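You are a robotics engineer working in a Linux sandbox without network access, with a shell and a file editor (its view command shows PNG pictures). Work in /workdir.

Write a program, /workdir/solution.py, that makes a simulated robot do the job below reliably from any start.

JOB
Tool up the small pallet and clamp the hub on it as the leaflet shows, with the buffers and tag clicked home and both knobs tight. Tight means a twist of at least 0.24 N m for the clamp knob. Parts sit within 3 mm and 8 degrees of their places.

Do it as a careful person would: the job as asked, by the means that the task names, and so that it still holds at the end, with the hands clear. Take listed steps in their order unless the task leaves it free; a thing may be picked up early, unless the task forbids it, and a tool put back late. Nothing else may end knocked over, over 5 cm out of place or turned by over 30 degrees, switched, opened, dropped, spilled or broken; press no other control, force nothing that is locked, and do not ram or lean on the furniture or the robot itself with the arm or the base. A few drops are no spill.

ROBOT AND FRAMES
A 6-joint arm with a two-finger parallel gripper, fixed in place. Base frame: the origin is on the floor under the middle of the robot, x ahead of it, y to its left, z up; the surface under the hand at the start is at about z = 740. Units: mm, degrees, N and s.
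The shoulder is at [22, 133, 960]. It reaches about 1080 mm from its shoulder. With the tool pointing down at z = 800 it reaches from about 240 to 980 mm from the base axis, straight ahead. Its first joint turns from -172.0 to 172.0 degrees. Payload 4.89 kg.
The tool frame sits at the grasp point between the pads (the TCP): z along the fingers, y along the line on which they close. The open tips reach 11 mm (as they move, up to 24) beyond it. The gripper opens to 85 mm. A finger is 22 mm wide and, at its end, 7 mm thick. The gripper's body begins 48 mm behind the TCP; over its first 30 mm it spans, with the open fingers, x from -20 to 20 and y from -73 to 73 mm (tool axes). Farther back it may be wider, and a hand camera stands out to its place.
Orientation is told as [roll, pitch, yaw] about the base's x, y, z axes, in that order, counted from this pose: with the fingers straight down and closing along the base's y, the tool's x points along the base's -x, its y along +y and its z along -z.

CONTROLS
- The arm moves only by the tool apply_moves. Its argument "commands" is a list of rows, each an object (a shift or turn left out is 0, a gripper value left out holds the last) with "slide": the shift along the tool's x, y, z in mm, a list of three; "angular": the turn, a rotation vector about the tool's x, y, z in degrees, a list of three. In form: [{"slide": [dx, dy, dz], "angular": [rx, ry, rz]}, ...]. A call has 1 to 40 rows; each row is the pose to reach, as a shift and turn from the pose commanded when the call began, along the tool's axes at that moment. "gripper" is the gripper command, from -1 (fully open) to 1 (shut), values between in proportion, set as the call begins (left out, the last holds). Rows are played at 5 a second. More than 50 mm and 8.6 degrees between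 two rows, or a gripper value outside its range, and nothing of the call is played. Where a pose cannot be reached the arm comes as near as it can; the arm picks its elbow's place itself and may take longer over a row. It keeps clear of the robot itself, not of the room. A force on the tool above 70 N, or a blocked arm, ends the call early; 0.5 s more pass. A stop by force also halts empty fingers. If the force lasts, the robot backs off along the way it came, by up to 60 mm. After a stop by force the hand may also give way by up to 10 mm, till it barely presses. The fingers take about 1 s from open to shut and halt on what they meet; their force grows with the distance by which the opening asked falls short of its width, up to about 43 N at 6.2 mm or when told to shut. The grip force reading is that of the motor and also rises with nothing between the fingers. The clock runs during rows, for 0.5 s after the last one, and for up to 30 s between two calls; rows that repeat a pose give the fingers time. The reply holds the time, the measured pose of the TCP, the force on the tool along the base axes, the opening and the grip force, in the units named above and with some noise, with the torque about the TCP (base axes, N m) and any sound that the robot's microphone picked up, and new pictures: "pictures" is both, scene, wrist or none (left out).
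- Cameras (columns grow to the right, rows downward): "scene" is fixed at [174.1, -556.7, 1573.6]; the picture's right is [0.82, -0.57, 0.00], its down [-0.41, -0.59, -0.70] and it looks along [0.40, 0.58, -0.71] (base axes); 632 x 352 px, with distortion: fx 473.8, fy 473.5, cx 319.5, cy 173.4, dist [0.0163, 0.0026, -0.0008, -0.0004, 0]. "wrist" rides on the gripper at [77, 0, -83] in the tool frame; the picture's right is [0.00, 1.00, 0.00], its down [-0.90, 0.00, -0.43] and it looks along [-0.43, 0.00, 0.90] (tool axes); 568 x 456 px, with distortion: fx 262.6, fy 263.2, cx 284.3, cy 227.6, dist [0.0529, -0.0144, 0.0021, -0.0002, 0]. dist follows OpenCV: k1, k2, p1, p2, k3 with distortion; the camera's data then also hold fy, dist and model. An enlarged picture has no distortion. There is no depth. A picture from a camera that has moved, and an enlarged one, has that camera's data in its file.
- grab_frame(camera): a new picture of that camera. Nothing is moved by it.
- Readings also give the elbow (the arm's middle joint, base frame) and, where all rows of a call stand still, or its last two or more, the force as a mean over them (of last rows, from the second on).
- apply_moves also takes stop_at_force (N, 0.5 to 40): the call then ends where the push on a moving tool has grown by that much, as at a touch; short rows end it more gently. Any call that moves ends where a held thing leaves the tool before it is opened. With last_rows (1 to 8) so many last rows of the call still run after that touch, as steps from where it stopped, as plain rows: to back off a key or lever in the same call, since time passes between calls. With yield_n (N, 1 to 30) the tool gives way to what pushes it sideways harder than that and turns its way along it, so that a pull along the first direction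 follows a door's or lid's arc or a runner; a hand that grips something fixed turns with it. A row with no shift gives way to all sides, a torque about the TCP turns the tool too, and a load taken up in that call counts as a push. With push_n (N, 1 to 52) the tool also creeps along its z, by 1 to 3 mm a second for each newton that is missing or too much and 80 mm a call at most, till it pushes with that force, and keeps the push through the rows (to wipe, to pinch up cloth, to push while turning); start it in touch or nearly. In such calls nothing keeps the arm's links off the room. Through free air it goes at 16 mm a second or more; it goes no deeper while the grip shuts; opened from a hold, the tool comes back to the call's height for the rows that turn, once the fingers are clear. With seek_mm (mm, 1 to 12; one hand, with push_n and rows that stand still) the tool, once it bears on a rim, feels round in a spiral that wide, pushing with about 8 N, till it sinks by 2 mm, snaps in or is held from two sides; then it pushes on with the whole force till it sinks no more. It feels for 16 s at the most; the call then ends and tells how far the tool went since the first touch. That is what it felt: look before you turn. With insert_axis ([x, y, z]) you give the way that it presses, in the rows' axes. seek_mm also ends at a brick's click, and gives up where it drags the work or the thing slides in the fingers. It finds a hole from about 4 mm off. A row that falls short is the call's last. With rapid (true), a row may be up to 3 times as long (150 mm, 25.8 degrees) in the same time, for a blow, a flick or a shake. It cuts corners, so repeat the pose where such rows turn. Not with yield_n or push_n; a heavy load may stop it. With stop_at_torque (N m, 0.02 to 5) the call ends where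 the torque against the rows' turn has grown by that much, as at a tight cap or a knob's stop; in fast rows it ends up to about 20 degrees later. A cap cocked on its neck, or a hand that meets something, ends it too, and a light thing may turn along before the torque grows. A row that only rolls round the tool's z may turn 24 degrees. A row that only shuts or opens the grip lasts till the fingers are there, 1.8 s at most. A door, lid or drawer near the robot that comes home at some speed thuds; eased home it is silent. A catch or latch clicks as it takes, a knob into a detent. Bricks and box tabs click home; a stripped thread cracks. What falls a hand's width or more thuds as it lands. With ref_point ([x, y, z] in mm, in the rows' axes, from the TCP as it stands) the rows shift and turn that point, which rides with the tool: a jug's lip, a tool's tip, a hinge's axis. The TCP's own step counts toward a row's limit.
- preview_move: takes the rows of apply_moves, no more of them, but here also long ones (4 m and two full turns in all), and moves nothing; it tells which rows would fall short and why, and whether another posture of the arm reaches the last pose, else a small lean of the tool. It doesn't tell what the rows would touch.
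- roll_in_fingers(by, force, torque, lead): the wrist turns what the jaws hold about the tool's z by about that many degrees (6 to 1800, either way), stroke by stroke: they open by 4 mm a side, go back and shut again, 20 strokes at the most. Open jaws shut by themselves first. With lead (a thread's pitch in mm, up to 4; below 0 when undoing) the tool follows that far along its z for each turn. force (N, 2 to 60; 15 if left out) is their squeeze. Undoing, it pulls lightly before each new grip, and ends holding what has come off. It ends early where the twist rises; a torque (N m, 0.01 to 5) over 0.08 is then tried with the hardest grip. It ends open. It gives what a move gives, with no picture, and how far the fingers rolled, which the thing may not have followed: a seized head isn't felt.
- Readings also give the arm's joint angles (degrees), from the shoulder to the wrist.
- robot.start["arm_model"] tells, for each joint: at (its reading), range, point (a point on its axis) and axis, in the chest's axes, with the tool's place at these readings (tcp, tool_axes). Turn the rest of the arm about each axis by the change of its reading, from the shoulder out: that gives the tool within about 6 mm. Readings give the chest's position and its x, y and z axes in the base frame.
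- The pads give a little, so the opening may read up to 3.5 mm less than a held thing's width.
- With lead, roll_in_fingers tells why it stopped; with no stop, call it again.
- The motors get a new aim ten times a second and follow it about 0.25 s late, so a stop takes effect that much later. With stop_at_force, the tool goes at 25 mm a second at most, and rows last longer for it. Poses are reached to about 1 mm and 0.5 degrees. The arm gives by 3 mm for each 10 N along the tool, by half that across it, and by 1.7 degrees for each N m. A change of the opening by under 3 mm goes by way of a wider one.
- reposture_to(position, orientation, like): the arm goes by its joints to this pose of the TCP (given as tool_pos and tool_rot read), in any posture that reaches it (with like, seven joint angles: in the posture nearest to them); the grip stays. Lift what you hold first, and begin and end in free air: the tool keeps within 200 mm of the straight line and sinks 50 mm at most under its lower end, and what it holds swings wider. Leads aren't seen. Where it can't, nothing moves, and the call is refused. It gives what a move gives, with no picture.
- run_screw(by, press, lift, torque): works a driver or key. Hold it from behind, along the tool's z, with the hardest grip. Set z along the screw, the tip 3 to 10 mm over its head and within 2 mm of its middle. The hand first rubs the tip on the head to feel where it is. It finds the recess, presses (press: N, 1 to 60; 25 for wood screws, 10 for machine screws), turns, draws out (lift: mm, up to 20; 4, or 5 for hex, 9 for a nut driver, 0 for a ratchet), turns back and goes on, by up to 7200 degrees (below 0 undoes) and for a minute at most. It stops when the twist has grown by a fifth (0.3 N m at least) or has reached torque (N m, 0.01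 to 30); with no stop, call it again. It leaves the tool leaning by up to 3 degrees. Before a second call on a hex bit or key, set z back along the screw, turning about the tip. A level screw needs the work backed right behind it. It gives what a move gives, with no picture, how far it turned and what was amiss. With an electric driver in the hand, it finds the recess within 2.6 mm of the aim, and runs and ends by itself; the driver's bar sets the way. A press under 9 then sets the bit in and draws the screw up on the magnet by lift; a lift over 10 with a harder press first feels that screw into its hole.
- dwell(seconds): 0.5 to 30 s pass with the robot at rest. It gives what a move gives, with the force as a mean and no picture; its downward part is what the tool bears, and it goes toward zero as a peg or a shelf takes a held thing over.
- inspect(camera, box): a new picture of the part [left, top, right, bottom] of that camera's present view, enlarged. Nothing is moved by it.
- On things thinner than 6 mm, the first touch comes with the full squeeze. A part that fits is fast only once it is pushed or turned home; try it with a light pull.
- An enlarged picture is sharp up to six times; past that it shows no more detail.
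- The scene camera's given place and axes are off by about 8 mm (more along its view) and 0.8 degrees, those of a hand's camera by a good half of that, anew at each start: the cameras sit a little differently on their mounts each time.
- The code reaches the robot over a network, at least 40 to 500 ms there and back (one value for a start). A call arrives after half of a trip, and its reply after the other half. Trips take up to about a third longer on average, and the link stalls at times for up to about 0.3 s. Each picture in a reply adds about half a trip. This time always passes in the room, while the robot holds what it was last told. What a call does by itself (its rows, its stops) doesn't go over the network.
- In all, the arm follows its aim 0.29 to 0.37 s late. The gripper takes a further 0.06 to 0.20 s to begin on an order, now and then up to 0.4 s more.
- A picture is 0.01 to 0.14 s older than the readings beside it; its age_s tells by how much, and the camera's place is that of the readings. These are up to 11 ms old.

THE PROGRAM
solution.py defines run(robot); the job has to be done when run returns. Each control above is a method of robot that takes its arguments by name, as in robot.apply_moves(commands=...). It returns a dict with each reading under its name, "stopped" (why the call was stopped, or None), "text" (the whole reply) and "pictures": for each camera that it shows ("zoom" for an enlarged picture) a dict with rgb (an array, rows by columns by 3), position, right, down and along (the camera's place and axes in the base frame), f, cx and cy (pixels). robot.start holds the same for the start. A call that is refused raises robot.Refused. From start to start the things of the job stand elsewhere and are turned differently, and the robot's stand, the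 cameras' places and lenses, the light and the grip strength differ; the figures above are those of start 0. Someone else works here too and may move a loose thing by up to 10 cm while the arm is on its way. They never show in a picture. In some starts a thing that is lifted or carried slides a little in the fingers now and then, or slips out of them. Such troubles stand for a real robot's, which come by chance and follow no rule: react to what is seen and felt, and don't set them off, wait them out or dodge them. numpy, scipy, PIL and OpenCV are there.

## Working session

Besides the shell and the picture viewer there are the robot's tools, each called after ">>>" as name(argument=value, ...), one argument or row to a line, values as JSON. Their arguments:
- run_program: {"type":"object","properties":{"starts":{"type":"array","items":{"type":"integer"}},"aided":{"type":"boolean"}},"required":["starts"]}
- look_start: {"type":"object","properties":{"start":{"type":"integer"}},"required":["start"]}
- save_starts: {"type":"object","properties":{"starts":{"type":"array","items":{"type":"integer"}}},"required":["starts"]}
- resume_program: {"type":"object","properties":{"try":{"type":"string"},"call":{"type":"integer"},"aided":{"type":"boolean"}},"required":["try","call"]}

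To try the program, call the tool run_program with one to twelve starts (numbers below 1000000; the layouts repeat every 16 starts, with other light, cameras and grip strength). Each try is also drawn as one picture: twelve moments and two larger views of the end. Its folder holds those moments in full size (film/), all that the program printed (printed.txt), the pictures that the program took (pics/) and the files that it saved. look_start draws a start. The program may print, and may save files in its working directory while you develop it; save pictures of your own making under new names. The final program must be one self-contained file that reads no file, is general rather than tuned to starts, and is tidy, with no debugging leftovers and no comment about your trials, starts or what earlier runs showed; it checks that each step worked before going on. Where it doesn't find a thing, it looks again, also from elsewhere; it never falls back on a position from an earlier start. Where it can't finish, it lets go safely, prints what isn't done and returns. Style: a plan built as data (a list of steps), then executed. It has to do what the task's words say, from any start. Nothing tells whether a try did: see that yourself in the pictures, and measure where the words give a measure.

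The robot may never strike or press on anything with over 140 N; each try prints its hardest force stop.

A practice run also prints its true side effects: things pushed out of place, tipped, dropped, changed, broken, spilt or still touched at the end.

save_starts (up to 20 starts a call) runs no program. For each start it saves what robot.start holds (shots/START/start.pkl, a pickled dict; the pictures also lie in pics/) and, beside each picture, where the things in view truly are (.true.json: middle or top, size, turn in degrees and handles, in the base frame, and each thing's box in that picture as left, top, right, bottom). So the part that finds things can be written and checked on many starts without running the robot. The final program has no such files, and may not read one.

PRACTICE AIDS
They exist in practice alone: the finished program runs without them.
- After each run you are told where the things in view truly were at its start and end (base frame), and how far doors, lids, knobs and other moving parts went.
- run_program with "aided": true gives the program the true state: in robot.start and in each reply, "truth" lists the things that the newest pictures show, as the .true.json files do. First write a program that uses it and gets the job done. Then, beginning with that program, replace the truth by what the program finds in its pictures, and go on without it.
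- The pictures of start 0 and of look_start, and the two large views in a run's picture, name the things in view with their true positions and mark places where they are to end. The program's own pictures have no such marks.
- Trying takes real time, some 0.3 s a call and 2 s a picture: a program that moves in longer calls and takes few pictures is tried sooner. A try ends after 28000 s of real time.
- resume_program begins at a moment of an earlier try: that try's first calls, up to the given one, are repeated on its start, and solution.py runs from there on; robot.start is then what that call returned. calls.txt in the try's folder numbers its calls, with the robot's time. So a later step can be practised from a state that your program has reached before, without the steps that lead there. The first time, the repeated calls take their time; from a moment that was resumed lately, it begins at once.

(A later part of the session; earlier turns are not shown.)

```bash
cd /workdir && cat src/00_head.py src/10_shapes.py
```

```text
"""Tools up the small pallet and clamps the hub on it, in the order of the leaflet.

Things are found by fitting their edges to pictures of the wrist camera, which is first
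calibrated on the pallet. Lengths are in mm, angles in degrees, poses are 4 x 4 matrices.
"""
import copy
from dataclasses import dataclass
from functools import cached_property
from itertools import islice, product

import cv2
import numpy as np
from scipy.optimize import least_squares
from scipy.spatial import ConvexHull, cKDTree
from scipy.spatial.transform import Rotation

UP = np.array([0.0, 0.0, 1.0])
TABLE_Z = 740.0


class Setback(Exception):
    """A step did not work this time, and may be tried again."""


# ---------------------------------------------------------------- poses

def pose(at=(0, 0, 0), rot=None):
    result = np.eye(4)
    result[:3, 3] = at
    if rot is not None:
        result[:3, :3] = rot
    return result


def turn(x=0.0, y=0.0, z=0.0):
    return Rotation.from_rotvec([x, y, z], degrees=True).as_matrix()


def rotvec(rot):
    return Rotation.from_matrix(rot[:3, :3]).as_rotvec(degrees=True)


def inverse(frame):
    return pose(-frame[:3, :3].T @ frame[:3, 3], frame[:3, :3].T)


def carry(frame, points):
    return np.asarray(points, float) @ frame[:3, :3].T + frame[:3, 3]


def shifted(frame, by):
    return pose(frame[:3, 3] + by, frame[:3, :3])


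def heading(vector):
    return np.degrees(np.arctan2(vector[1], vector[0]))


def lean(frame):
    """The angle between a frame's z and the vertical."""
    return np.degrees(np.arccos(np.clip(frame[2, 2], -1, 1)))


def is_upright(frame):
    return lean(frame) < 5


def is_level(frame):
    """Whether a frame is upright or upside down."""
    return abs(frame[2, 2]) > 0.99


def facing(frame):
    """The heading of a level frame's x, or else of its z."""
    return heading(frame[:3, 0 if is_level(frame) else 2])


def best(entries):
    """The entry that begins with the highest score."""
    return max(entries, key=lambda entry: entry[0])


def wrap(angle, period=360.0):
    return (angle + period / 2) % period - period / 2


def length(vectors):
    return np.linalg.norm(vectors, axis=-1)


def unit(vectors):
    return vectors / np.maximum(length(vectors), 1e-9)[..., None]


def compass(count, start=0.0):
    """Level unit vectors, evenly spread."""
    angles = np.radians(start + np.arange(count) * 360 / count)
    return np.c_[np.cos(angles), np.sin(angles), np.zeros(count)]


def grid(centre, reach, step):
    """A level square of points, as rows (y) by columns (x) by 3."""
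    ticks = np.arange(-round(reach / step), round(reach / step) + 1) * step
    x, y = np.meshgrid(ticks, ticks)
    return np.stack([x, y, 0 * x], -1) + np.asarray(centre, float)


# ---------------------------------------------------------------- shapes

def circle_edge(radius, z, at=(0, 0), bright=0):
    """Edge rows: point, tangent, and the way to the brighter side where that is known."""
    spokes = compass(int(np.clip(4 * radius, 8, 60)))
    return np.c_[radius * spokes + [*at, z], np.cross(UP, spokes), bright * spokes]


def line_edge(start, end, spacing, bright=0):
    count = max(2, int(length(end - start) / spacing))
    points = np.linspace(start, end, 2 * count + 1)[1::2]
    tangent = np.tile(unit(end - start), (count, 1))
    return np.c_[points, tangent, bright * np.cross(tangent, UP)]


class Shape:
    """A turned profile [(radius, z)] and/or a prism (corners, low, high), with its edges."""

    def __init__(self, profile=(), prism=None, circles=(), bright=0):
        self.profile = np.array(profile, float).reshape(-1, 2)
        self.prism = prism
        edges = [circle_edge(*circle) for circle in circles]
        hull = [radius * compass(24) + z * UP for radius, z in self.profile]
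        if prism:
            corners, low, high = prism
            corners = np.c_[corners, np.zeros(len(corners))]
            corners = corners[np.argsort(heading(corners.T))]
            following = np.roll(corners, -1, 0)
            self.sectors = heading(corners.T)
            self.walls = unit(np.cross(following - corners, UP))
            self.wall_gaps = (self.walls * corners).sum(1)
            for z in (low, high):
                hull.append(corners + z * UP)
                edges += [line_edge(a + z * UP, b + z * UP, 4 if bright else 2, bright)
                          for a, b in zip(corners, following)]
        self.edges = np.vstack(edges)
        self.hull = np.vstack(hull)
        self.height = self.hull[:, 2].max()
        self.middle = (self.hull[:, 2].min() + self.height) / 2 * UP
        self.size = length(self.hull - self.middle).max()

    def holds(self, points, inset=0.12):
        """Which points lie inside."""
        z = points[..., 2]
        inside = np.zeros(z.shape, bool)
        if len(self.profile):
            radii, levels = self.profile.T
            limit = np.minimum(np.interp(z - inset, levels, radii, 0, 0),
                               np.interp(z + inset, levels, radii, 0, 0))
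            inside |= np.hypot(points[..., 0], points[..., 1]) < limit - inset
        if self.prism:
            wall = np.searchsorted(self.sectors, heading(np.moveaxis(points, -1, 0))) - 1
            inside |= (((points * self.walls[wall]).sum(-1) < self.wall_gaps[wall] - inset)
                       & (z > self.prism[1] + inset) & (z < self.prism[2] - inset))
        return inside

    def hides(self, points, eye):
        """Which points the shape hides from the eye."""
        rays = unit(eye - points)
        nearest = ((self.middle - points) * rays).sum(1)
        half = self.size ** 2 - length(self.middle - points) ** 2 + nearest ** 2
        passing = np.flatnonzero((half > 0) & (nearest + np.sqrt(np.abs(half)) > 0.5))
        nearest, half = nearest[passing, None], np.sqrt(half[passing, None])
        entry = np.maximum(nearest - half, 0.5)
        steps = entry + (nearest + half - entry) * np.linspace(0, 1, 24) ** 1.7
        hidden = np.zeros(len(points), bool)
        hidden[passing] = self.holds(
            points[passing, None] + steps[..., None] * rays[passing, None]).any(1)
        return hidden

    def outline(self, eye):
        """Edge rows of the creases, and of the lines where the eye grazes a turned face."""
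        rows = [self.edges]
        for (r0, z0), (r1, z1) in zip(self.profile, self.profile[1:]):
            if z1 - z0 < 2:
                continue
            graze = (r0 + (r1 - r0) * (eye[2] - z0) / (z1 - z0)) / max(length(eye[:2]), 1e-6)
            for sign in (-1, 1) if abs(graze) < 0.9 else ():
                spoke = compass(1, heading(eye) + sign * np.degrees(np.arccos(graze)))[0]
                start, end = r0 * spoke + z0 * UP, r1 * spoke + z1 * UP
                across = length(np.cross(unit(end - start), unit(eye - start)))
                rows.append(line_edge(start, end, 1.2 / max(across, 0.05)))
        return np.vstack(rows)

    def filling(self, step):
        """Points all through the shape."""
        ticks = [np.arange(low + step / 2, high, step)
                 for low, high in zip(self.hull.min(0), self.hull.max(0))]
        points = np.stack(np.meshgrid(*ticks), -1).reshape(-1, 3)
        return points[self.holds(points, 0)]

    @cached_property
    def skin(self):
        """Points all over the surface."""
        points = self.filling(3.0)
        shell = points[~self.holds(points, 2.5)]
        bands = [np.interp(z, *self.profile.T[::-1]) * compass(16) + z * UP
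                 for z in (np.linspace(*self.profile[[0, -1], 1], 16) if len(self.profile) else ())]
        return np.vstack([shell, self.edges[:, :3], *bands])

    @cached_property
    def lies(self):
        """The poses, other than upright, in which the shape can rest on a level surface."""
        rim = self.hull[:, 1:] if not len(self.profile) else self.hull[:, ::2]
        hull, centre_of_mass = ConvexHull(rim), self.filling(1.0).mean(0)[1:]
        result = []
        for (a, b), (*normal, gap) in zip(rim[hull.simplices], hull.equations):
            balance = (centre_of_mass - a) @ unit(b - a)
            if (normal[0] > -1e-6 and normal[1] > -0.99 and length(b - a) > 7
                    and -0.5 < balance < length(b - a) + 0.5):
                result.append(pose(-gap * UP, turn(x=-90 - heading(normal))))
        return result


def box(size_x, size_y, low, high, bright=0):
    corners = [(x * size_x / 2, y * size_y / 2) for x in (-1, 1) for y in (-1, 1)]
    return Shape(prism=(corners, low, high), bright=bright)


def mirrored(corners):
    return [(x, side * y) for x, y in corners for side in (-1, 1)]


@dataclass(frozen=True, eq=False)
class Part:
    name: str
    shape: Shape
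    colour: str
    width: float           # between the fingers
    waist: float           # the height at which it is held
    clarity: float         # the score that its edges reach in a good picture
    period: float = 0      # the turn after which it looks the same; 0 if it is round
    flats: float = 0       # the turn between the ways in which it can be held; 0 for any

    @property
    def rests(self):
        """The ways in which it can rest; a plain prism is the same either way up."""
        return [pose()] + [lie for lie in self.shape.lies if len(self.shape.profile) or lean(lie) < 170]


BUFFER = Part("corner buffer", Shape(
    [(3.2, 0), (4, 1.2), (4, 9), (10.4, 9), (11, 9.8), (11, 23), (9, 27)],
    circles=[(3.9, 1.2), (10.9, 9.8), (10.95, 23), (9, 26.8)]), "yellow", 22, 17.5, 0.72)
TAG = Part("data tag", Shape(
    [(5, 0), (6, 1.2), (6, 8), (12.6, 8), (13, 8.5), (13, 20), (12, 21)],
    circles=[(5.9, 1.2), (12.9, 8.3), (12.95, 19.9), (9.2, 21), (8.2, 21), (6, 21), (5, 21)]),
    "green", 26, 16, 0.82)
CENTRE_PIN = Part("centre pin", Shape(
    [(4, 0), (5, 1.5), (5, 9), (8.6, 9), (9.5, 10.3), (9.5, 38), (6, 46)],
    circles=[(4.9, 1.5), (9.4, 10.3), (9.5, 38), (6.1, 45.7), (5.9, 46)]), "grey", 19, 26, 0.52)
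INDEX_PIN = Part("index pin", Shape(
    [(2.2, 0), (3, 1), (3, 9), (5.2, 9), (6, 10), (6, 22.4), (5.4, 23), (3.3, 23), (3.3, 31),
     (1.5, 36)], circles=[(2.9, 1), (5.95, 10), (5.95, 22.5), (1.5, 36)]), "red", 12, 17.5, 0.58)
REST_PAD = Part("rest pad", Shape(
    [(3.2, 0), (4, 1.2), (4, 9), (7.2, 9), (8, 9.8), (8, 23.7), (7, 25)],
    circles=[(3.9, 1.2), (7.95, 9.8), (7.95, 23.7), (7, 25)]), "brass", 16, 17.5, 0.68)
HEEL_POST = Part("heel post", Shape(
    [(4, 0), (5, 1.2), (5, 9), (7, 9), (8, 10), (8, 36.4), (7.6, 37), (3, 37), (3, 41), (1.5, 44)],
    circles=[(4.9, 1.2), (7.9, 10), (7.8, 36.8), (3, 37), (1.5, 44)]), "grey", 16, 26, 0.54)
HUB = Part("flanged hub", Shape(
    [(47.7, 0), (47.9, 12), (20, 12), (20, 32)],
    circles=[(47.7, 0), (47.8, 12), (19.9, 32), (10.1, 32, (0, 0), 1)]
    + [(4.1, 12, 35 * spoke[:2], 1) for spoke in compass(4)]), "grey", 40, 21, 0.85, period=90)
STRAP = Part("strap clamp", Shape(
    prism=(mirrored([(-36.8, 6), (-25, 11.9), (35, 11.9), (36.8, 10)]), 0, 12),
    circles=[(4.9, 12, (-7, 0), 1), (4, 12, (25, 0), 1)]), "blue", 24, 7.5, 0.8, period=360, flats=90)
KNOB = Part("clamp knob", Shape(
    [(9, 0), (9, 12)], prism=(np.r_[16.9 * compass(12, 15), 15.3 * compass(12)][:, :2], 12, 26),
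    circles=[(9, 0), (4.3, 0), (4.3, 26)]), "orange", 33, 18.5, 0.74, period=30, flats=30)

DECK = 16.0  # the height of the pallet's top
CORNER_HOLES = [(-106, -68), (106, -68), (106, 68), (-106, 68)]
TAG_HOLE, CENTRE_HOLE, INDEX_HOLE = (-56, -66), (0, 0), (0, -35)
PAD_HOLES = [(0, 36), (-31.18, -18), (31.18, -18)]
POST_HOLES = [(-96, 0), (96, 0)]
STUDS = [(-64, 0), (64, 0)]
RINGS = ([(hole, 5.55) for hole in CORNER_HOLES + PAD_HOLES]
         + [(hole, 6.55) for hole in POST_HOLES + [CENTRE_HOLE]]
         + [(TAG_HOLE, 7.55), (INDEX_HOLE, 4.55)])
PLATE = Shape(
    prism=(mirrored([(-125, 77.5), (-115, 87.5), (115, 87.5), (125, 77.5)]), 0, DECK), bright=1,
    circles=[(radius - 0.75 * side, DECK, hole, side) for hole, radius in RINGS for side in (-1, 1)])
STUD = Shape([(4, 0), (4, 47.6), (3.1, 49)], circles=[(3.1, 49)])
BARE_PALLET = [(PLATE, pose())] + [(STUD, pose((*stud, DECK))) for stud in STUDS]

LEAFLET = [(box(297, 420, -1, 0, bright=-1), pose(rot=turn(y=-62)) @ pose((148.5, 0, 0)))]
LEAFLET_FACE = carry(LEAFLET[0][1], grid((0, 0, 0), 1, 0.04).reshape(-1, 3) * [148.5, 210, 0])


def alone(part):
    """A model is a list of shapes with their poses; this is the model of one part."""
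    return [(part.shape, pose())]
```

```bash
cd /workdir && cat src/20_vision.py src/30_arm.py
```

```text
# ---------------------------------------------------------------- pictures

COLOURS = {  # hue, its tolerance, the least and the most saturation
    "yellow": (52, 14, 0.5, 1), "brass": (48, 14, 0.35, 0.9), "green": (140, 35, 0.25, 1),
    "red": (0, 14, 0.45, 1), "orange": (18, 13, 0.45, 1), "blue": (220, 22, 0.3, 1),
    "grey": (0, 181, 0, 0.28), "wood": (42, 22, 0.2, 1)}
FINGER, KNUCKLE, LINKAGE = box(22, 14, -38, 0), box(28, 26, -54, -36), box(40, 60, -100, -52)


def finger_reach(opening):
    """How far the fingertips stand beyond the tool point."""
    return np.interp(opening, [0, 20, 34, 50, 68, 85], [24, 24.1, 23.2, 21, 17, 11])


def finger_model(tool, opening):
    return [(shape, tool @ pose((0, side * (opening / 2 + shape.hull[:, 1].max()),
                                 finger_reach(opening))))
            for shape in (FINGER, KNUCKLE, LINKAGE) for side in (-1, 1)]


def packed(image):
    """The image in hundredths, which takes half of the memory."""
    return np.int16(np.rint(100 * np.minimum(image, 327)))


def sample(image, pixels):
    """The image's values at pixels of any shape; zero outside."""
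    flat = pixels.reshape(-1, 2).astype(np.float32)
    padded = np.pad(flat, ((0, 512 - len(flat) % 512), (0, 0))).reshape(-1, 512, 2)
    values = cv2.remap(image, padded, None, cv2.INTER_LINEAR).reshape(-1, *image.shape[2:])
    values = values[:len(flat)] / np.float32(100 if image.dtype == np.int16 else 1)
    return values.reshape(*pixels.shape[:-1], *image.shape[2:])


class View:
    """An undistorted picture with its camera, and the shapes known to stand in its way."""

    def __init__(self, picture, mount, tint, screens=()):
        self.rgb, self.tint = np.asarray(picture["rgb"]), tint
        axes = np.c_[picture["right"], picture["down"], picture["along"]]
        self.given = pose(picture["position"], Rotation.from_matrix(axes).as_matrix())
        self.given_f = picture["f"]
        self.centre = np.array([picture["cx"], picture["cy"]])
        self.screens = list(screens)
        self.tool = None
        self.cache = {}
        self.remount(mount)

    def remount(self, mount):
        """Corrects the camera by a shift, a turn and a change of focal length in per cent."""
        self.camera = self.given @ pose(mount[:3], turn(*mount[3:6]))
        self.eye = self.camera[:3, 3]
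        self.f = self.given_f * (1 + mount[6] / 100)
        return self

    def behind(self, screens):
        other = copy.copy(self)
        other.screens = self.screens + list(screens)
        return other

    def project(self, points):
        local = (points - self.eye) @ self.camera[:3, :3]
        return self.centre + self.f * local[..., :2] / np.maximum(local[..., 2:], 1)

    def scale(self, point):
        """Pixels to the mm."""
        return self.f / max((point - self.eye) @ self.camera[:3, 2], 1)

    def frames(self, points, border=3):
        pixels = self.project(points)
        return ((pixels > border) & (pixels < np.array(self.rgb.shape[1::-1]) - 1 - border)).all(-1)

    def shows(self, points, screens=()):
        seen = self.frames(points)
        for shape, frame in [*screens, *self.screens]:
            back = inverse(frame)
            seen[seen] = ~shape.hides(carry(back, points[seen]), carry(back, self.eye))
        return seen

    def open_area(self):
        """A mask of the pixels that no screen covers."""
        key = ("open", len(self.screens))
        if key not in self.cache:
            self.cache[key] = np.ones(self.rgb.shape[:2], np.uint8)
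            for shape, frame in self.screens:
                corners = np.clip(self.project(carry(frame, shape.hull)), -2e4, 2e4)
                cv2.fillConvexPoly(self.cache[key], cv2.convexHull(np.int32(corners)), 0)
        return self.cache[key]

    def contour(self, model, frame, count=None):
        """The model's edge points in sight, their normals in the picture, and their polarity."""
        placed = [(shape, frame @ place) for shape, place in model]
        rows = []
        for shape, place in placed:
            own = shape.outline(carry(inverse(place), self.eye)).reshape(-1, 3, 3) @ place[:3, :3].T
            own[:, 0] += place[:3, 3]
            rows.append(own)
        rows = np.vstack(rows)
        rows = rows[::max(1, len(rows) // count) if count else 1]
        points, tangents, brighter = rows[self.shows(rows[:, 0], placed)].transpose(1, 0, 2)
        pixels = self.project(points)
        normals = unit(self.project(points + 0.1 * tangents) - pixels)[:, ::-1] * [1, -1]
        polarity = np.sign(((self.project(points + 0.1 * brighter) - pixels) * normals).sum(1))
        return points, normals, polarity * brighter.any(1)

    def blurred(self, blur):
        """The picture without its colour cast, spread by blur px."""
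        return cv2.GaussianBlur(self.rgb / np.float32(self.tint), (0, 0), blur)

    def colour(self, name):
        """A mask of the pixels of that colour."""
        if name not in self.cache:
            hue, saturation, value = cv2.split(cv2.cvtColor(self.blurred(0.8), cv2.COLOR_RGB2HSV))
            middle, tolerance, least, most = COLOURS[name]
            self.cache[name] = np.uint8((np.abs(wrap(hue - middle)) < tolerance) & (value > 22)
                                        & (saturation >= least) & (saturation <= most))
        return self.cache[name]

    def shade(self):
        """Brightness, as a share of the table's."""
        grey = self.blurred(1.0).max(2)
        light = grey > 0.55 * np.percentile(grey, 85)
        return grey / np.float32(np.median(grey[light]))

    def edge_field(self, blur):
        """Edges as vectors at twice their angle, each no longer than one, spread by blur px."""
        octave = round(2 * np.log2(max(blur, 0.7))) / 2
        if octave not in self.cache:
            blur = 2 ** octave
            smooth = self.blurred(blur)
            gx, gy = (cv2.Sobel(smooth, -1, *order) * (blur / 8) for order in ((1, 0), (0, 1)))
            power = (gx ** 2 + gy ** 2).sum(2)
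            field = np.dstack([(gx ** 2 - gy ** 2).sum(2), (2 * gx * gy).sum(2)])
            self.cache[octave] = packed(field / (power + 1.5 + 4 * np.median(power))[..., None])
        return self.cache[octave]

    def find_edges(self, points, normals, polarity, reach):
        """How far along each normal the best edge lies, in px, and how distinct it is."""
        count = int(np.ceil(reach * 2)) + 2
        steps = np.arange(-count, count + 1) / 2
        pixels = self.project(points)[:, None] + steps[:, None] * normals[:, None]
        sideways = normals[:, None, ::-1] * [1, -1]
        if "smooth" not in self.cache:
            self.cache["smooth"] = packed(self.blurred(0.7))
        profile = sum(sample(self.cache["smooth"], pixels + k * sideways) for k in (-1, 0, 1)) / 3
        slope = profile[:, 2:] - profile[:, :-2]
        strength = np.sqrt((slope ** 2).mean(2)) * (slope.sum(2) * polarity[:, None] >= 0)
        before, here, after = strength[:, :-2], strength[:, 1:-1], strength[:, 2:]
        merit = np.sqrt(here) * (here >= before) * (here > after)
        top = np.arange(len(points)), (merit * np.exp(-(steps[2:-2] / reach) ** 2)).argmax(1)
        bend = np.maximum(2 * here[top] - before[top] - after[top], 1e-6)
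        offsets = steps[2:-2][top[1]] + np.clip((after[top] - before[top]) / bend, -1, 1) / 4
        power = merit[top] ** 4
        return offsets, power / (power + 2.5)


def score_map(views, model, frame, reach, step, count):
    """How well the model's edges agree with the views, over a level square of shifts."""
    shifts = grid((0, 0, 0), reach, step)
    total, weight = np.zeros(shifts.shape[:2]), min(0.15 * count, 30)
    for view in views:
        points, normals, _ = view.contour(model, frame, count)
        if len(points):
            field = view.edge_field(0.5 * step * view.scale(frame[:3, 3]))
            doubled = np.c_[normals[:, 0] ** 2 - normals[:, 1] ** 2, 2 * normals.prod(1)]
            total += np.einsum("yxpk,pk->yx", sample(field, view.project(points + shifts[:, :, None])),
                               doubled)
            weight += len(points)
    return total / weight


def match(views, model, frame, reach, step, count=70):
    """The best score within reach of the frame, and the pose there."""
    scores = score_map(views, model, frame, reach, step, count)
    return scores.max(), shifted(frame, grid((0, 0, 0), reach, step).reshape(-1, 3)[scores.argmax()])


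def match_turned(views, part, frame, yaws, reach, step, count=200):
    """As match, with the part also turned about its middle by each of the yaws."""
    middle = pose(carry(frame, part.shape.middle))
    yaws = yaws if part.period or not is_level(frame) else [0]
    return best(match(views, alone(part), middle @ pose(rot=turn(z=yaw)) @ inverse(middle) @ frame,
                      reach, step, count) for yaw in yaws)


def fit(views, model, frame, slack, reaches=(1.5, 0.8, 0.4, 0.4), axes=None):
    """Draws the model onto the edges in the views; gives the share found and the pose.

    slack tells how far it may be off along and about each of the axes (by default the
    base's, at the model's origin).
    """
    axes = pose(frame[:3, 3]) if axes is None else axes
    stiffness = 1 / np.maximum(slack, 1e-4) ** 2
    change, share, now = np.zeros(6), 0.0, frame
    for reach in reaches:
        slopes, gaps, weights, spreads = [], [], [], []
        for view in views:
            points, normals, polarity = view.contour(model, now)
            if not len(points):
                continue
            scale = view.scale(points.mean(0))
            offsets, distinct = view.find_edges(points, normals, polarity, max(reach * scale, 1.5))
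            ways = [np.broadcast_to(axis, points.shape) for axis in axes[:3, :3].T]
            ways += [np.radians(np.cross(axis, points - axes[:3, 3])) for axis in axes[:3, :3].T]
            moves = view.project(points + 0.01 * np.array(ways)) - view.project(points)
            slopes.append((moves * normals).sum(2).T / 0.01 / scale)
            gaps.append(offsets / scale)
            weights.append(distinct)
            spreads.append(np.full(len(points), max(0.45 * reach, 0.6 / scale)))
        if not slopes:
            return 0.0, frame
        slopes, gaps, weights, spreads = map(np.concatenate, (slopes, gaps, weights, spreads))
        step = np.zeros(6)
        for _ in range(6):
            trust = weights / (spreads ** 2 + (gaps - slopes @ step) ** 2) / 4
            step = np.linalg.solve((slopes.T * trust) @ slopes + np.diag(stiffness),
                                   slopes.T @ (trust * gaps) - stiffness * change)
        change += step
        share = np.sum(weights * np.exp(-((gaps - slopes @ step) / spreads) ** 2 / 4))
        share /= len(gaps) + 5
        now = axes @ pose(change[:3], turn(*change[3:])) @ inverse(axes) @ frame
    return share, now


def blend(views, images, points):
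    """The mean over the views of each one's image at these points, and how many show them."""
    total, count = 0, 0
    for view, image in zip(views, images):
        pixels = view.project(points)
        shown = sample(view.open_area(), pixels)
        total, count = total + shown * sample(image, pixels), count + shown
    return total / np.maximum(count, 1), count


def peaks(values, spacing, least, most):
    """The indices of the highest local maxima of a map."""
    tops = (values == cv2.dilate(values, np.ones((spacing, spacing)))) & (values > least)
    chosen = []
    for index in sorted(map(tuple, np.argwhere(tops)), key=lambda index: -values[index]):
        if len(chosen) < most and all(length(np.subtract(index, c)) > spacing / 2 for c in chosen):
            chosen.append(index)
    return chosen


def nearest_views(views, point, most):
    views = sorted((view for view in views if view.frames(point, 12)),
                   key=lambda view: length(view.eye - point))
    return list(islice((view for view in views if view.shows(point[None])), most))


def coloured_spots(views, part, centre, reach):
    """Places where the part's colour shows, or for a grey part, grey edges."""
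    points = grid(centre + 12 * UP, reach, 3.0)
    masks = [view.colour(part.colour) for view in views]
    if part.colour == "grey":
        masks = [cv2.erode(mask, np.ones((5, 5))) * length(view.edge_field(1.0))
                 for view, mask in zip(views, masks)]
    amount = blend(views, masks, points)[0]
    blur = part.shape.size / 9
    spot = cv2.GaussianBlur(amount, (0, 0), blur) - cv2.GaussianBlur(amount, (0, 0), 3 * blur)
    return [points[index] for index in peaks(spot, 7, 0.03, 40 if part.colour == "grey" else 20)]


def outlined_spots(views, part, centre, reach):
    """Places where edges show that suit the part standing on the table."""
    step, half = 1.6, 18
    scores = np.block([[score_map(nearest_views(views, tile + part.shape.middle, 3), alone(part),
                                  pose(tile), half * step, step, 50) for tile in row]
                       for row in grid(centre, reach, (2 * half + 1) * step)])
    points = grid(centre + 12 * UP, len(scores) // 2 * step, step)
    return [points[index] for index in peaks(scores, 13, 0.18, 35)]


def colour_weight(views, part, frame):
    """One if the part's place in the views has its colour, else less."""
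    points = carry(frame, np.vstack([share * part.width * compass(6) + part.waist * UP
                                     for share in (0.2, 0.3, 0.4)]))
    shown = np.concatenate([sample(view.colour(part.colour), view.project(points))[view.shows(points)]
                            for view in views])
    share = shown.sum() / max(len(shown), 1)
    return np.interp(share, (0.6, 0.85) if part.colour == "grey" else (0, 0.4), (0.2, 1))


def likeness(views, part, frame, slack=(3, 3, 0.8, 0, 0, 3)):
    """How like the part the views look near the frame (about one if it is there), and its pose."""
    share, frame = fit(views, alone(part), frame, slack, axes=pose(carry(frame, part.shape.middle)))
    score = max(match(views, alone(part), frame, 0, 0.8, 200)[0], 0)
    return np.sqrt(score / part.clarity * share / 0.75) * colour_weight(views, part, frame), frame


def recognise(views, part, spot, rests, floors):
    """The likeness and pose of the way of resting at this spot that suits the views best."""
    found = []
    for rest in rests:
        period = part.period if is_level(rest) else 360
        base = shifted(rest, -carry(rest, part.shape.middle) * [1, 1, 0])
        for floor in floors:
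            rough = [match(views[:3], alone(part), pose((*spot[:2], floor), turn(z=yaw)) @ base,
                           8 + 0.4 * part.shape.size, 2.0, 60)
                     for yaw in np.arange(0, max(period, 1), 10 if period == 30 else 15)]
            for _, frame in sorted(rough, key=lambda entry: -entry[0])[:1 + len(rough) // 8]:
                frame = match_turned(views, part, frame, (-6, -3, 0, 3, 6), 2.4, 0.8)[1]
                found.append(likeness(views, part, frame))
    score, frame = best(found)
    if score > 0.45 and is_level(frame) and 0 < part.period < 360:
        frame = match_turned(views, part, frame, np.arange(0, part.period, 3), 0, 0.8)[1]
        score, frame = likeness(views, part, frame)
    if len(rests) > 1 and len(views) > 1 and 0.3 < score < 0.85:
        propped = frame
        for _ in range(3):
            other, propped = likeness(views, part, propped, (3, 3, 4, 10, 10, 5))
        if other > max(0.85, score + 0.15):
            return other, propped
    return score, frame


def detect(views, part, centre, reach, rests, floors):
    """Scored poses, best first, of the part resting in the given ways round about centre."""
    spots = outlined_spots(views, part, centre, reach) if part.colour == "grey" else []
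    if not spots or len(rests) > 1:
        spots += coloured_spots(views, part, centre, reach)
    found = []
    for spot in spots:
        near = nearest_views(views, spot, 4)
        if near:
            found.append(recognise(near, part, spot, rests, floors(spot)))
    distinct = []
    for score, frame in sorted(found, key=lambda entry: -entry[0]):
        middle = carry(frame, part.shape.middle)
        if all(length(middle - carry(other, part.shape.middle)) > 0.9 * part.width
               for _, other in distinct):
            distinct.append((score, frame))
    return distinct


def orient_pallet(views, model, frame):
    """The score and pose of the pallet, turned end for end if its holes fit better so."""
    return best((np.mean([match([view], model, way, 4, 1.0, 900)[0] for view in views]), way)
                for way in (frame, frame @ pose(rot=turn(z=180))))


def find_pallet(views, model, centre, reach):
    """The score and pose of the pallet, which shows as a dark rectangle."""
    points = grid(centre + DECK * UP, reach, 4.0)
    dark, count = blend(views, [np.float32(view.shade() < 0.56) for view in views], points)
    dark = np.float32((dark - 0.4) * (count > 0.5))
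    tries = []
    for yaw in range(0, 180, 3):
        beyond = (np.abs(grid((0, 0, 0), 180, 4.0) @ turn(z=yaw)) - PLATE.hull.max(0))[..., :2].max(2)
        response = cv2.filter2D(dark, -1, np.float32(2.0 * (beyond < 0) - (beyond < 25)))
        tries.append((response.max(), yaw, points.reshape(-1, 3)[response.argmax()] - DECK * UP))
    _, yaw, at = best(tries)
    near = sorted(views, key=lambda view: -view.frames(at + PLATE.hull / 2).sum())[:3]
    rough = [match(near, model, pose(at, turn(z=yaw + change)), 8, 2.0, 250)
             for change in np.arange(-4.5, 5, 1.5)]
    frame = best(rough)[1]
    return orient_pallet(near, model, fit(near, model, frame, (3, 3, 3, 0, 0, 2), (3, 2, 1, 1))[1])


def find_leaflet(views, centre, bearing):
    """The score and pose of the leaflet, which stands beyond centre and faces about this way."""
    beyond = centre + 300 * compass(1, bearing)[0]
    tries = []
    for yaw in bearing + np.arange(-48, 49, 4):
        for at in grid(beyond, 160, 160).reshape(-1, 3):
            frame = pose(at, turn(z=yaw))
            near = sorted(views, key=lambda view: -view.frames(carry(frame, LEAFLET_FACE)).sum())
            tries.append(match(near[:6], LEAFLET, frame, 80, 10.0, 40))
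    finals = []
    for _, frame in sorted(tries, key=lambda entry: -entry[0])[:8]:
        frame = fit(views, LEAFLET, frame, (15, 15, 0, 0, 0, 4), (16, 12, 8, 5, 3))[1]
        finals.append(match(views, LEAFLET, frame, 3, 3.0, 300))
    return best(finals)


def calibrate(views, pallet):
    """The camera's correction, the pallet's pose and the misfit in px, from views of the rings."""
    holes = np.array([(*hole, DECK) for hole, _ in RINGS])
    unknowns = np.zeros(13)
    spread = np.array([5, 5, 5, 0.6, 0.6, 0.6, 1, 20, 20, 20, 0.3, 0.3, 5])

    def placed(values):
        return pallet @ pose(values[7:10], turn(*values[10:]))

    def misses(values, sightings):
        gaps = [view.remount(values).project(carry(placed(values), holes[seen])) - pixels
                for view, seen, pixels in sightings]
        return np.r_[np.concatenate(gaps).ravel() / 0.3, values / spread]

    for reach in (16, 4):
        sightings = []
        for view in views:
            view.remount(unknowns)
            start = match([view], BARE_PALLET, placed(unknowns), reach, 2.0, 400)[1]
            share, frame = fit([view], BARE_PALLET, start, (5, 5, 10, 2, 2, 3), (4, 3, 2, 1, 1, 1))
            seen = view.shows(carry(frame, holes))
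            if share > 0.5:
                sightings.append((view, seen, view.project(carry(frame, holes[seen]))))
        if len(sightings) < len(views) - 1:
            return unknowns[:7], pallet, np.inf
        solution = least_squares(misses, unknowns, args=(sightings,), x_scale=spread)
        unknowns = solution.x
    return unknowns[:7], placed(unknowns), 0.3 * np.std(solution.fun[:-13])


# ---------------------------------------------------------------- the arm

POINTING_DOWN = np.diag([-1.0, 1.0, -1.0])


def tool_rotation(yaw, tilt=0.0, roll=0.0):
    """A positive tilt lowers the camera, a negative one raises it."""
    return turn(z=yaw) @ turn(y=-tilt) @ turn(x=roll) @ POINTING_DOWN


class Arm:
    """Moves the robot, and keeps track of the pose that it was last told."""

    def __init__(self, robot):
        self.robot = robot
        self.reply = robot.start
        self.sounds = []
        self.forget_aim()
        model = robot.start["arm_model"]
        points, axes = np.array(model["point"]), np.array(model["axis"])
        self.shoulder = points[0] + robot.start["chest position"]
        self.offset = (points[6] - points[0]) @ axes[1]
        self.upper_arm = length(np.cross(points[3] - points[1], axes[1]))
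        self.forearm = length(np.cross(points[4] - points[3], axes[1]))
        self.wrist = abs((points[6] - points[5]) @ axes[5])
        self.hand = (model["tcp"] - points[5]) @ axes[6]
        self.roll_limit = min(np.abs(model["range"][6])) - 3

    @property
    def tool(self):
        roll, pitch, yaw = self.reply["tool_rot"]
        return pose(self.reply["tool_pos"], tool_rotation(yaw, -pitch, roll))

    @property
    def opening(self):
        return self.reply["opening"]

    def bearing(self, point):
        return heading(point - self.shoulder)

    def radius(self, point):
        return length((point - self.shoulder)[..., :2])

    def around(self, radius, bearing, z):
        return np.r_[self.shoulder[:2] + radius * compass(1, bearing)[0, :2], z]

    def posture(self, tool):
        """The last joint's angle and balls that cover the links, or None out of reach."""
        along = tool[:3, 2]
        head = tool[:3, 3] - self.hand * along
        if self.radius(head) < 290:
            return None
        swing = self.bearing(head) - np.degrees(np.arcsin(self.offset / self.radius(head)))
        ahead, side = compass(4, swing)[:2]
        outward = unit(np.cross(along, side))
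        wrist = head - self.wrist * outward - self.offset * side
        span = length(wrist - self.shoulder)
        roll = heading([-outward @ tool[:3, 0], outward @ tool[:3, 1]])
        if (not 200 < span < self.upper_arm + self.forearm - 4 or abs(along @ side) > 0.93
                or abs(roll) > self.roll_limit or (wrist - self.shoulder) @ ahead < 130):
            return None
        line = unit(wrist - self.shoulder)
        foot = (self.upper_arm ** 2 - self.forearm ** 2 + span ** 2) / (2 * span)
        elbow = (self.shoulder + foot * line
                 + np.sqrt(self.upper_arm ** 2 - foot ** 2) * np.cross(line, side))
        centres = np.vstack([np.linspace(wrist, elbow, 10),
                             np.linspace(wrist - 25 * side, wrist + self.offset * side, 6),
                             np.linspace(head - (self.wrist + 25) * outward, head, 5),
                             np.linspace(head - 25 * along, head + 100 * along, 5)])
        return roll, np.c_[centres, np.full(len(centres), 47.0)]

    def sweep(self, start, end):
        """Poses from start to end, round the base, that keep the wrist off its stops."""
        def coordinates(tool):
            roll, pitch, yaw = Rotation.from_matrix(
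                tool[:3, :3] @ POINTING_DOWN).as_euler("xyz", degrees=True)
            at, posture = tool[:3, 3], self.posture(tool)
            joint = posture[0] if posture else self.reply["joint angles"][-1]
            spin = wrap(yaw - self.bearing(at) + joint) - joint
            return np.array([self.radius(at), self.bearing(at), at[2], spin, -pitch, roll])

        first, last = coordinates(start), coordinates(end)
        count = 2 + int(np.max(np.abs(last - first) / [15, 1.5, 15, 8, 5, 5]))
        return [pose(self.around(radius, bearing, z), tool_rotation(bearing + spin, tilt, roll))
                for radius, bearing, z, spin, tilt, roll in np.linspace(first, last, count)[1:]]

    def follow(self, path, pace=36.0, **options):
        """Goes through the poses at up to pace mm a row; tells why it stopped, if it did."""
        path = [self.aim] + list(path)
        legs = [inverse(a) @ b for a, b in zip(path, path[1:])]
        ends = np.cumsum([0] + [max(length(leg[:3, 3]) / pace, length(rotvec(leg)) / 7.5, 1e-6)
                                for leg in legs])
        easing = [gap / pace for gap in (0.0, 2.5, 11.0, 28.0)
                  if gap / pace < min(1, ends[-1] / 2)]
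        cruise = np.linspace(easing[-1], ends[-1] - easing[-1],
                             2 + int(ends[-1] - 2 * easing[-1]))[1:-1]
        rows = []
        for moment in np.r_[easing[1:], cruise, ends[-1] - easing[::-1]]:
            leg = min(np.searchsorted(ends, moment), len(legs)) - 1
            share = (moment - ends[leg]) / (ends[leg + 1] - ends[leg])
            rows.append(path[leg] @ pose(share * legs[leg][:3, 3],
                                         turn(*share * rotvec(legs[leg]))))
        while rows:
            steps = [inverse(self.aim) @ row for row in rows[:40]]
            count = next((i for i, step in enumerate(steps) if length(rotvec(step)) > 150), 40)
            commands = [{"slide": step[:3, 3].tolist(), "angular": rotvec(step).tolist()}
                        for step in steps[:count]]
            self.call("apply_moves", commands=commands, **options)
            if self.reply["stopped"]:
                self.forget_aim()
                return self.reply["stopped"]
            spread = np.eye(6)
            spread[:3, 3:] = np.radians(np.cross((rows[:count][-1] - self.aim)[:3, 3], np.eye(3)))
            self.doubt = spread @ self.doubt @ spread.T + np.diag(np.repeat([0.04, 0.01], 3) ** 2)
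            self.aim, rows = rows[:count][-1], rows[count:]
        return self.correct_aim(turned=length(rotvec(inverse(path[0]) @ path[-1])) > 1)

    def forget_aim(self):
        self.aim, self.doubt = self.tool, np.diag(np.repeat([1.0, 0.4], 3) ** 2)

    def correct_aim(self, turned):
        """Filters the scatter of single moves out of what is known of the commanded pose."""
        miss = np.r_[(self.tool - self.aim)[:3, 3], rotvec(self.tool @ inverse(self.aim))]
        if length(miss[:3]) > 4 + 3 * np.sqrt(np.trace(self.doubt[:3, :3])) or length(miss[3:]) > 2:
            self.forget_aim()
            return "the pose was not reached"
        scatter = np.diag(np.repeat([0.4, 0.25 if turned else 2.0], 3) ** 2)
        gain = self.doubt @ np.linalg.inv(self.doubt + scatter)
        change = gain @ miss
        self.aim = pose(self.aim[:3, 3] + change[:3], turn(*change[3:]) @ self.aim[:3, :3])
        self.doubt = self.doubt - gain @ self.doubt
        return None

    def go(self, path, pace=36.0, **options):
        stopped = self.follow(path, pace, **options)
        if stopped:
            raise Setback(f"a move ended early ({stopped})")

    def grip(self, width):
        command = float(np.clip(1 - width / 42.5, -1, 1))
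        self.call("apply_moves", commands=[{}], gripper=command)

    def call(self, control, **arguments):
        try:
            self.reply = getattr(self.robot, control)(**arguments)
        except self.robot.Refused as refusal:
            raise Setback(f"the robot refused a move ({refusal})") from refusal
        if self.reply.get("heard"):
            self.sounds.append(str(self.reply["heard"]))
        return self.reply["stopped"]
```

```bash
cd /workdir && cat src/40_bench.py
```

```text
# ---------------------------------------------------------------- the bench

def hand_balls(opening):
    """Balls (x, y, z, radius) in the tool frame that cover the gripper and its camera."""
    half, tip = opening / 2, finger_reach(opening)
    balls = [(0, y, -68, 21) for y in (-50, -25, 0, 25, 50)]
    balls += [(0, 0, -100, 42), (0, 0, -130, 42), (83, 0, -96, 31), (55, 0, -115, 24)]
    for side in (-1, 1):
        balls += [(x, side * (half + 3.5), tip - back, 3.5)
                  for x in (-8, -4, 0, 4, 8) for back in (3.5, 8, 14, 20, 27, 34)]
        for x in (-4, 4):
            balls += [(x, side * (half + 9), tip - back, 5) for back in (13, 20, 27, 34)]
            balls += [(x, side * (half + 13), tip - 47, 12)]
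            balls += [(x, side * y, z, 15)
                      for y, z in np.linspace((half + 22, tip - 56), (55, -64), 3)]
    return np.array(balls, float)


@dataclass(eq=False)
class Sighting:
    part: Part
    frame: np.ndarray
    score: float

    @property
    def middle(self):
        return carry(self.frame, self.part.shape.middle)


class Bench:
    """What is known of the table: where things are, and how to move among them."""

    def __init__(self, robot, parts):
        self.arm = Arm(robot)
        self.wanted = list(parts)
        self.lens = robot.start["pictures"]["wrist"]
        self.mount, self.tint = np.zeros(7), np.ones(3)
        self.camera_in_tool = inverse(self.arm.tool) @ View(self.lens, self.mount, self.tint).given
        scene = robot.start["pictures"]["scene"]
        self.centre = (scene["position"]
                       + scene["along"] * (TABLE_Z - scene["position"][2]) / scene["along"][2])
        self.table, self.scans = TABLE_Z, 0
        self.pallet = self.leaflet = None
        self.assembly = list(BARE_PALLET)
        self.clutter = self.boards = self.occupied = np.zeros((0, 3))
        self.loose, self.dismissed = [], []
        self.held = None  # a Sighting in the tool frame

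    def on_table(self, point):
        return np.r_[point[:2], self.table]

    def picture(self, box_):
        reply = self.arm.robot.inspect(camera="wrist", box=[int(round(edge)) for edge in box_])
        view = View(reply["pictures"]["zoom"], self.mount, self.tint)
        view.tool = view.given @ inverse(self.camera_in_tool)
        view.screens = finger_model(view.tool, self.arm.opening)
        return view

    def look(self, point, radius):
        """An enlarged picture of what lies within radius of the point."""
        height, width = self.lens["rgb"].shape[:2]
        camera = self.arm.tool @ self.camera_in_tool @ pose(self.mount[:3], turn(*self.mount[3:6]))
        local = carry(inverse(camera), point)
        middle = [self.lens["cx"], self.lens["cy"]] + self.lens["f"] * local[:2] / local[2]
        half = np.clip(self.lens["f"] * radius / local[2], height / 12, height / 2.1)
        half = np.array([half * width / height, half])
        middle = np.clip(middle, half, [width, height] - half)
        return self.picture([*(middle - half), *(middle + half)])

    def look_wide(self):
        """Two pictures that cover the camera's view beyond the fingertips."""
        height, width = self.lens["rgb"].shape[:2]
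        return [self.picture([left, 0.1 * height, left + width / 2, 0.6 * height])
                for left in (0, width / 2)]

    def fixtures(self):
        placed = [(self.assembly, self.pallet), (LEAFLET, self.leaflet)]
        return [(shape, frame @ place) for model, frame in placed if frame is not None
                for shape, place in model]

    def obstacles(self, without=None):
        points = [self.clutter, [(0, 0, 0)]]
        points += [carry(other.frame, other.part.shape.skin)
                   for other in self.loose if other is not without]
        if self.pallet is not None:
            points += [carry(self.pallet @ place, shape.skin) for shape, place in self.assembly]
        if self.leaflet is not None:
            points.append(carry(self.leaflet, LEAFLET_FACE))
        return cKDTree(np.vstack(points), balanced_tree=False, compact_nodes=False)

    def clearance(self, tool, balls, obstacles, enough=20.0):
        """The gap that the arm and these balls on the tool leave; -inf out of reach."""
        posture = self.arm.posture(tool)
        if posture is None:
            return -np.inf
        balls = np.vstack([np.c_[carry(tool, balls[:, :3]), balls[:, 3]], posture[1]])
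        bulky = balls[:, 3] > 6
        gaps = [enough, np.min(balls[bulky, 2] - balls[bulky, 3]) - self.table]
        for group in (balls[bulky], balls[~bulky]):
            distances = obstacles.query(group[:, :3], distance_upper_bound=enough + group[:, 3].max())
            gaps.append(np.min(distances[0] - group[:, 3]))
        return min(gaps)

    def moving_balls(self):
        balls = hand_balls(self.arm.opening)
        if self.held:
            points = carry(self.held.frame, self.held.part.shape.skin)
            points = points[::max(1, len(points) // 150)]
            balls = np.vstack([balls, np.c_[points, np.ones(len(points))]])
        return balls

    def waypoint(self, tool, z, radius):
        """The pose raised to z and drawn in to radius, or as far as the arm's reach demands."""
        at = tool[:3, 3]
        for drawn in np.arange(min(radius, self.arm.radius(at)), 300, -10):
            result = pose(self.arm.around(drawn, self.arm.bearing(at), max(z, at[2])), tool[:3, :3])
            if self.arm.posture(result):
                return result
        return tool

    def way_out(self, tool, balls, obstacles):
        """The end of the clearest straight way from this pose into the open."""
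        def merit(way):
            gaps = [self.clearance(shifted(tool, share * way), balls, obstacles, 80.0)
                    for share in np.linspace(0.1, 1, 10)]
            return 10 * min(*gaps, 15) + gaps[-1]

        return shifted(tool, max((140 * spoke + rise * UP for spoke in compass(12)
                                  for rise in (10, 50, 120)), key=merit))

    def routes(self, goal, balls, obstacles):
        """Lists of stops that lead to the goal: straight, ever higher, and by a way out first."""
        start = self.arm.aim
        for leave, enter in ((False, False), (True, False), (False, True), (True, True)):
            first = self.way_out(start, balls, obstacles) if leave else start
            last = self.way_out(goal, balls, obstacles) if enter else goal
            for height, radius in product((0, 110, 150, 200, 270, 340), (np.inf, 800, 650)):
                z = max(height + self.table, min(first[2, 3], last[2, 3]))
                yield [start, first, self.waypoint(first, z, np.inf), self.waypoint(first, z, radius),
                       self.waypoint(last, z, radius), self.waypoint(last, z, np.inf), last, goal]

    def travel(self, goal):
        """Goes to the goal by the first route that is well clear, or else by the clearest."""
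        arm, balls, obstacles = self.arm, self.moving_balls(), self.obstacles()
        ends = [(self.clearance(end, balls, obstacles), end[:2, 3]) for end in (arm.aim, goal)]
        if ends[1][0] < 0:
            raise Setback("the place is out of reach")

        def shortfall(tool):
            wanted = min(15.0, *(max(gap, -10) - 1.5 + 0.2 * length(tool[:2, 3] - at)
                                 for gap, at in ends))
            return (wanted - self.clearance(tool, balls, obstacles)) / max(wanted, 3)

        least, chosen = 0.8, None
        for stops in self.routes(goal, balls, obstacles):
            path = [tool for a, b in zip(stops, stops[1:]) if not np.allclose(a, b)
                    for tool in arm.sweep(a, b)] or [goal]
            if all(shortfall(tool) < least for tool in path):
                least, chosen = max(map(shortfall, path)), path
            if least <= 0:
                break
        if chosen is None:
            raise Setback("no clear route was found")
        arm.go(chosen)

    def visit(self, choices):
        """Goes to the first of these poses that is in reach and well clear; tells if there was one."""
        balls, obstacles = self.moving_balls(), self.obstacles()
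        goal = next((tool for tool in choices if self.clearance(tool, balls, obstacles) > 15), None)
        if goal is not None:
            self.travel(goal)
        return goal is not None

    def viewpoints(self, point, offsets, rotations=()):
        """Tool poses that have the point at one of these places in the tool frame."""
        bearing = self.arm.bearing(point)
        spares = [tool_rotation(bearing + spin, tilt) for spin, tilt in
                  ((0, 0), (60, 0), (-60, 0), (150, 0), (-160, 0), (0, 15), (0, 30), (0, 42))]
        return [pose(point - rotation @ offset, rotation)
                for group in (rotations, spares) for offset in offsets for rotation in group]

    def scan(self):
        """Pictures of the whole table from three arcs round the base, from new places each time."""
        arm, views = self.arm, []
        spread, inward = [(1.0, 0), (0.75, 60), (1.2, 25)][self.scans % 3]
        self.scans += 1
        arm.grip(85)
        middle = arm.bearing(self.centre)
        for radius, tilt, turns in ((440, 0, (-42, 0, 42)), (640, 0, (48, 16, -16, -48)),
                                    (830, 11, (-50, -30, -10, 10, 30, 50))):
            for bearing in middle + spread * np.array(turns):
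                if self.visit([pose(arm.around(radius - inward, bearing, TABLE_Z + 315),
                                    tool_rotation(bearing, tilt))]):
                    views += self.look_wide()
        return views

    def scan_near(self, point):
        """Pictures of the surroundings of the point, from several sides."""
        views = []
        if not self.held:
            self.arm.grip(85)
        for ahead, aside in ((-70, -80), (-70, 80), (50, 0)):
            if self.visit(self.viewpoints(point, [(ahead, aside, 290), (ahead, aside, 230)])):
                views += self.look_wide()
        if not views:
            raise Setback("the place cannot be seen")
        return views

    def calibrate_camera(self):
        views, deck = [], carry(self.pallet, DECK * UP)
        for spin, tilt, offset in ((0, 0, (40, 90, 170)), (0, 0, (40, -90, 170)),
                                   (-100, 15, (20, 0, 190)), (0, -15, (30, 0, 150)),
                                   (80, 0, (20, 0, 230)), (150, 0, (10, 0, 170))):
            rotation = tool_rotation(self.arm.bearing(deck) + spin, tilt)
            if self.visit([pose(deck - rotation @ offset + rise * UP, rotation) for rise in (0, 70)]):
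                views.append(self.look(deck, 140))
        if len(views) < 4:
            raise Setback("the pallet cannot be seen from enough sides")
        mount, pallet, misfit = calibrate(views, self.pallet)
        if misfit > 0.6:
            raise Setback("the camera could not be calibrated on the pallet")
        self.mount, self.table = mount, pallet[2, 3]
        self.pallet = orient_pallet([view.remount(mount) for view in views], self.assembly,
                                    pose(pallet[:3, 3], turn(z=heading(pallet[:3, 0]))))[1]

    def map_clutter(self, views):
        """Marks what is large and not of the table's colour as an obstacle."""
        def patches(masks, height, width):
            points = grid(self.on_table(self.centre) + height * UP, 750, 3.0)
            found = np.uint8(blend(views, masks, points)[0] > 0.6)
            brush = cv2.getStructuringElement(cv2.MORPH_ELLIPSE, (width // 3,) * 2)
            _, labels, stats, _ = cv2.connectedComponentsWithStats(
                cv2.morphologyEx(found, cv2.MORPH_OPEN, brush))
            points = points[(labels > 0) & (stats[labels, cv2.CC_STAT_AREA] * 9 > 2600)]
            return points[self.off_pallet(points) > 0.5 * height]

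        self.boards = patches([view.colour("wood") for view in views], 18, 15)
        dark = patches([np.float32(view.shade() < 0.5) for view in views], 50, 15)
        flat = patches([view.colour("blue") for view in views], 4, 45)
        self.clutter = np.vstack([flat, self.boards, self.boards - 7 * UP, self.boards - 14 * UP]
                                 + [dark - drop * UP for drop in range(0, 50, 10)])

    def is_bare(self, points):
        """Which points lie within the stretch of table on which things have been seen."""
        hull = ConvexHull(self.occupied[:, :2]).equations
        return (points[:, :2] @ hull[:, :2].T + hull[:, 2]).max(1) < 0

    def off_pallet(self, points):
        """How far points lie beyond the pallet's outline."""
        return (np.abs(carry(inverse(self.pallet), points)) - PLATE.hull.max(0))[..., :2].max(-1)

    def floors(self, point):
        """The heights at which something may rest here: on the table, or on or in a plate."""
        off_hole = min(length(carry(inverse(self.pallet), point)[:2] - hole) for hole, _ in RINGS)
        off_board = np.min(length(self.boards[:, :2] - point[:2]), initial=np.inf)
        heights = [(0, self.off_pallet(point) > -10), (DECK, self.off_pallet(point) < 8),
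                   (DECK - 9, off_hole < 12), (18, off_board < 8), (8.5, off_board < 8)]
        return [self.table + height for height, possible in heights if possible]

    def take_stock(self, views, centre, reach, fallen=None):
        """Renews the list of loose parts round about centre; the fallen kind may lie in any way."""
        views = [view.behind(self.fixtures()[1:]) for view in views]
        centre = self.on_table(centre)
        found = [old for old in self.loose if np.abs(old.middle - centre)[:2].max() > reach - 10
                 or len(nearest_views(views, old.middle, 2)) < 2
                 or not (is_upright(old.frame) or old.part is fallen)]
        for part in dict.fromkeys(self.wanted):
            rests = part.rests if part is fallen else [pose()]
            for score, frame in detect(views, part, centre, reach, rests, self.floors):
                new = Sighting(part, frame, score)
                doubts = sum(old.part is part and length(old.middle - new.middle) < 25
                             for old in self.dismissed)
                new.score -= 0.12 * doubts
                if new.score > 0.58 and not self.is_fitted(new):
                    found.append(new)
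        self.loose = []
        for new in sorted(found, key=lambda sighting: -sighting.score):
            if self.lacks(new.part) and all(
                    length(new.middle - other.middle) > 0.45 * (new.part.width + other.part.width)
                    for other in self.loose):
                self.loose.append(new)

    def is_fitted(self, sighting):
        """Whether the sighting takes up the room of a stud, or of a part that is in its place."""
        own = inverse(self.pallet) @ sighting.frame
        return any(shape.holds(carry(inverse(place) @ own, sighting.part.shape.middle))
                   or sighting.part.shape.holds(carry(inverse(own) @ place, shape.skin), 2.5).any()
                   for shape, place in self.assembly[1:])

    def lacks(self, part, score=0.0):
        """Whether fewer parts of the kind have been seen, at that score, than are still wanted."""
        return (sum(seen.part is part and seen.score > score for seen in self.loose)
                < self.wanted.count(part))

    def search_round(self, point, part):
        self.take_stock(self.scan_near(self.on_table(point)), point, 240, fallen=part)

    def survey(self, fallen=None):
        """Looks over the whole table, and calibrates the camera if that is still to do."""
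        views = self.scan()
        if self.leaflet is None or not self.mount.any():
            pixels = np.vstack([view.rgb[::8, ::8].reshape(-1, 3) for view in views]) + 1.0
            self.tint = np.median(pixels / pixels.mean(1, keepdims=True), 0)
            for view in views:
                view.tint = self.tint
            score, pallet = find_pallet(views, self.assembly, self.on_table(self.centre), 600)
            if score < 0.18:
                raise Setback("the pallet was not found")
            self.pallet, self.centre = pallet, self.on_table(pallet[:3, 3])
            self.leaflet = find_leaflet(views, self.centre, self.arm.bearing(self.centre))[1]
            self.calibrate_camera()
            for view in views:
                view.remount(self.mount)
            self.leaflet = find_leaflet(views, self.centre, self.arm.bearing(self.centre))[1]
        self.map_clutter([view.behind(self.fixtures()[1:]) for view in views])
        self.loose = []
        self.take_stock(views, self.centre, 750, fallen)
        self.occupied = np.vstack([self.occupied, carry(self.pallet, PLATE.hull)]
                                  + [seen.middle for seen in self.loose if seen.score > 0.8])

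    def past_held(self, view):
        """The view, with the part in the hand as a screen."""
        return view.behind([(self.held.part.shape, view.tool @ self.held.frame)] if self.held else [])

    def track_pallet(self, views):
        """Renews the pallet's pose; if it is not where it was, finds it again and gives way."""
        views = [self.past_held(view) for view in views]
        score, frame = match(views[-1:], self.assembly, self.pallet, 8, 1.0, 900)
        share, frame = fit(views, self.assembly, frame, (3, 3, 0.7, 0, 0, 2), (3, 1.5, 0.8, 0.4, 0.4))
        if min(match([view], self.assembly, frame, 1, 1.0, 900)[0] for view in views) > 0.4:
            self.pallet = frame
            return
        centre = self.on_table(self.pallet[:3, 3])
        views = [self.past_held(view) for view in self.scan_near(centre)]
        score, frame = find_pallet(views, self.assembly, centre, 350)
        if score > 0.35:
            self.pallet = frame
        raise Setback("the pallet was not where it had been")
```

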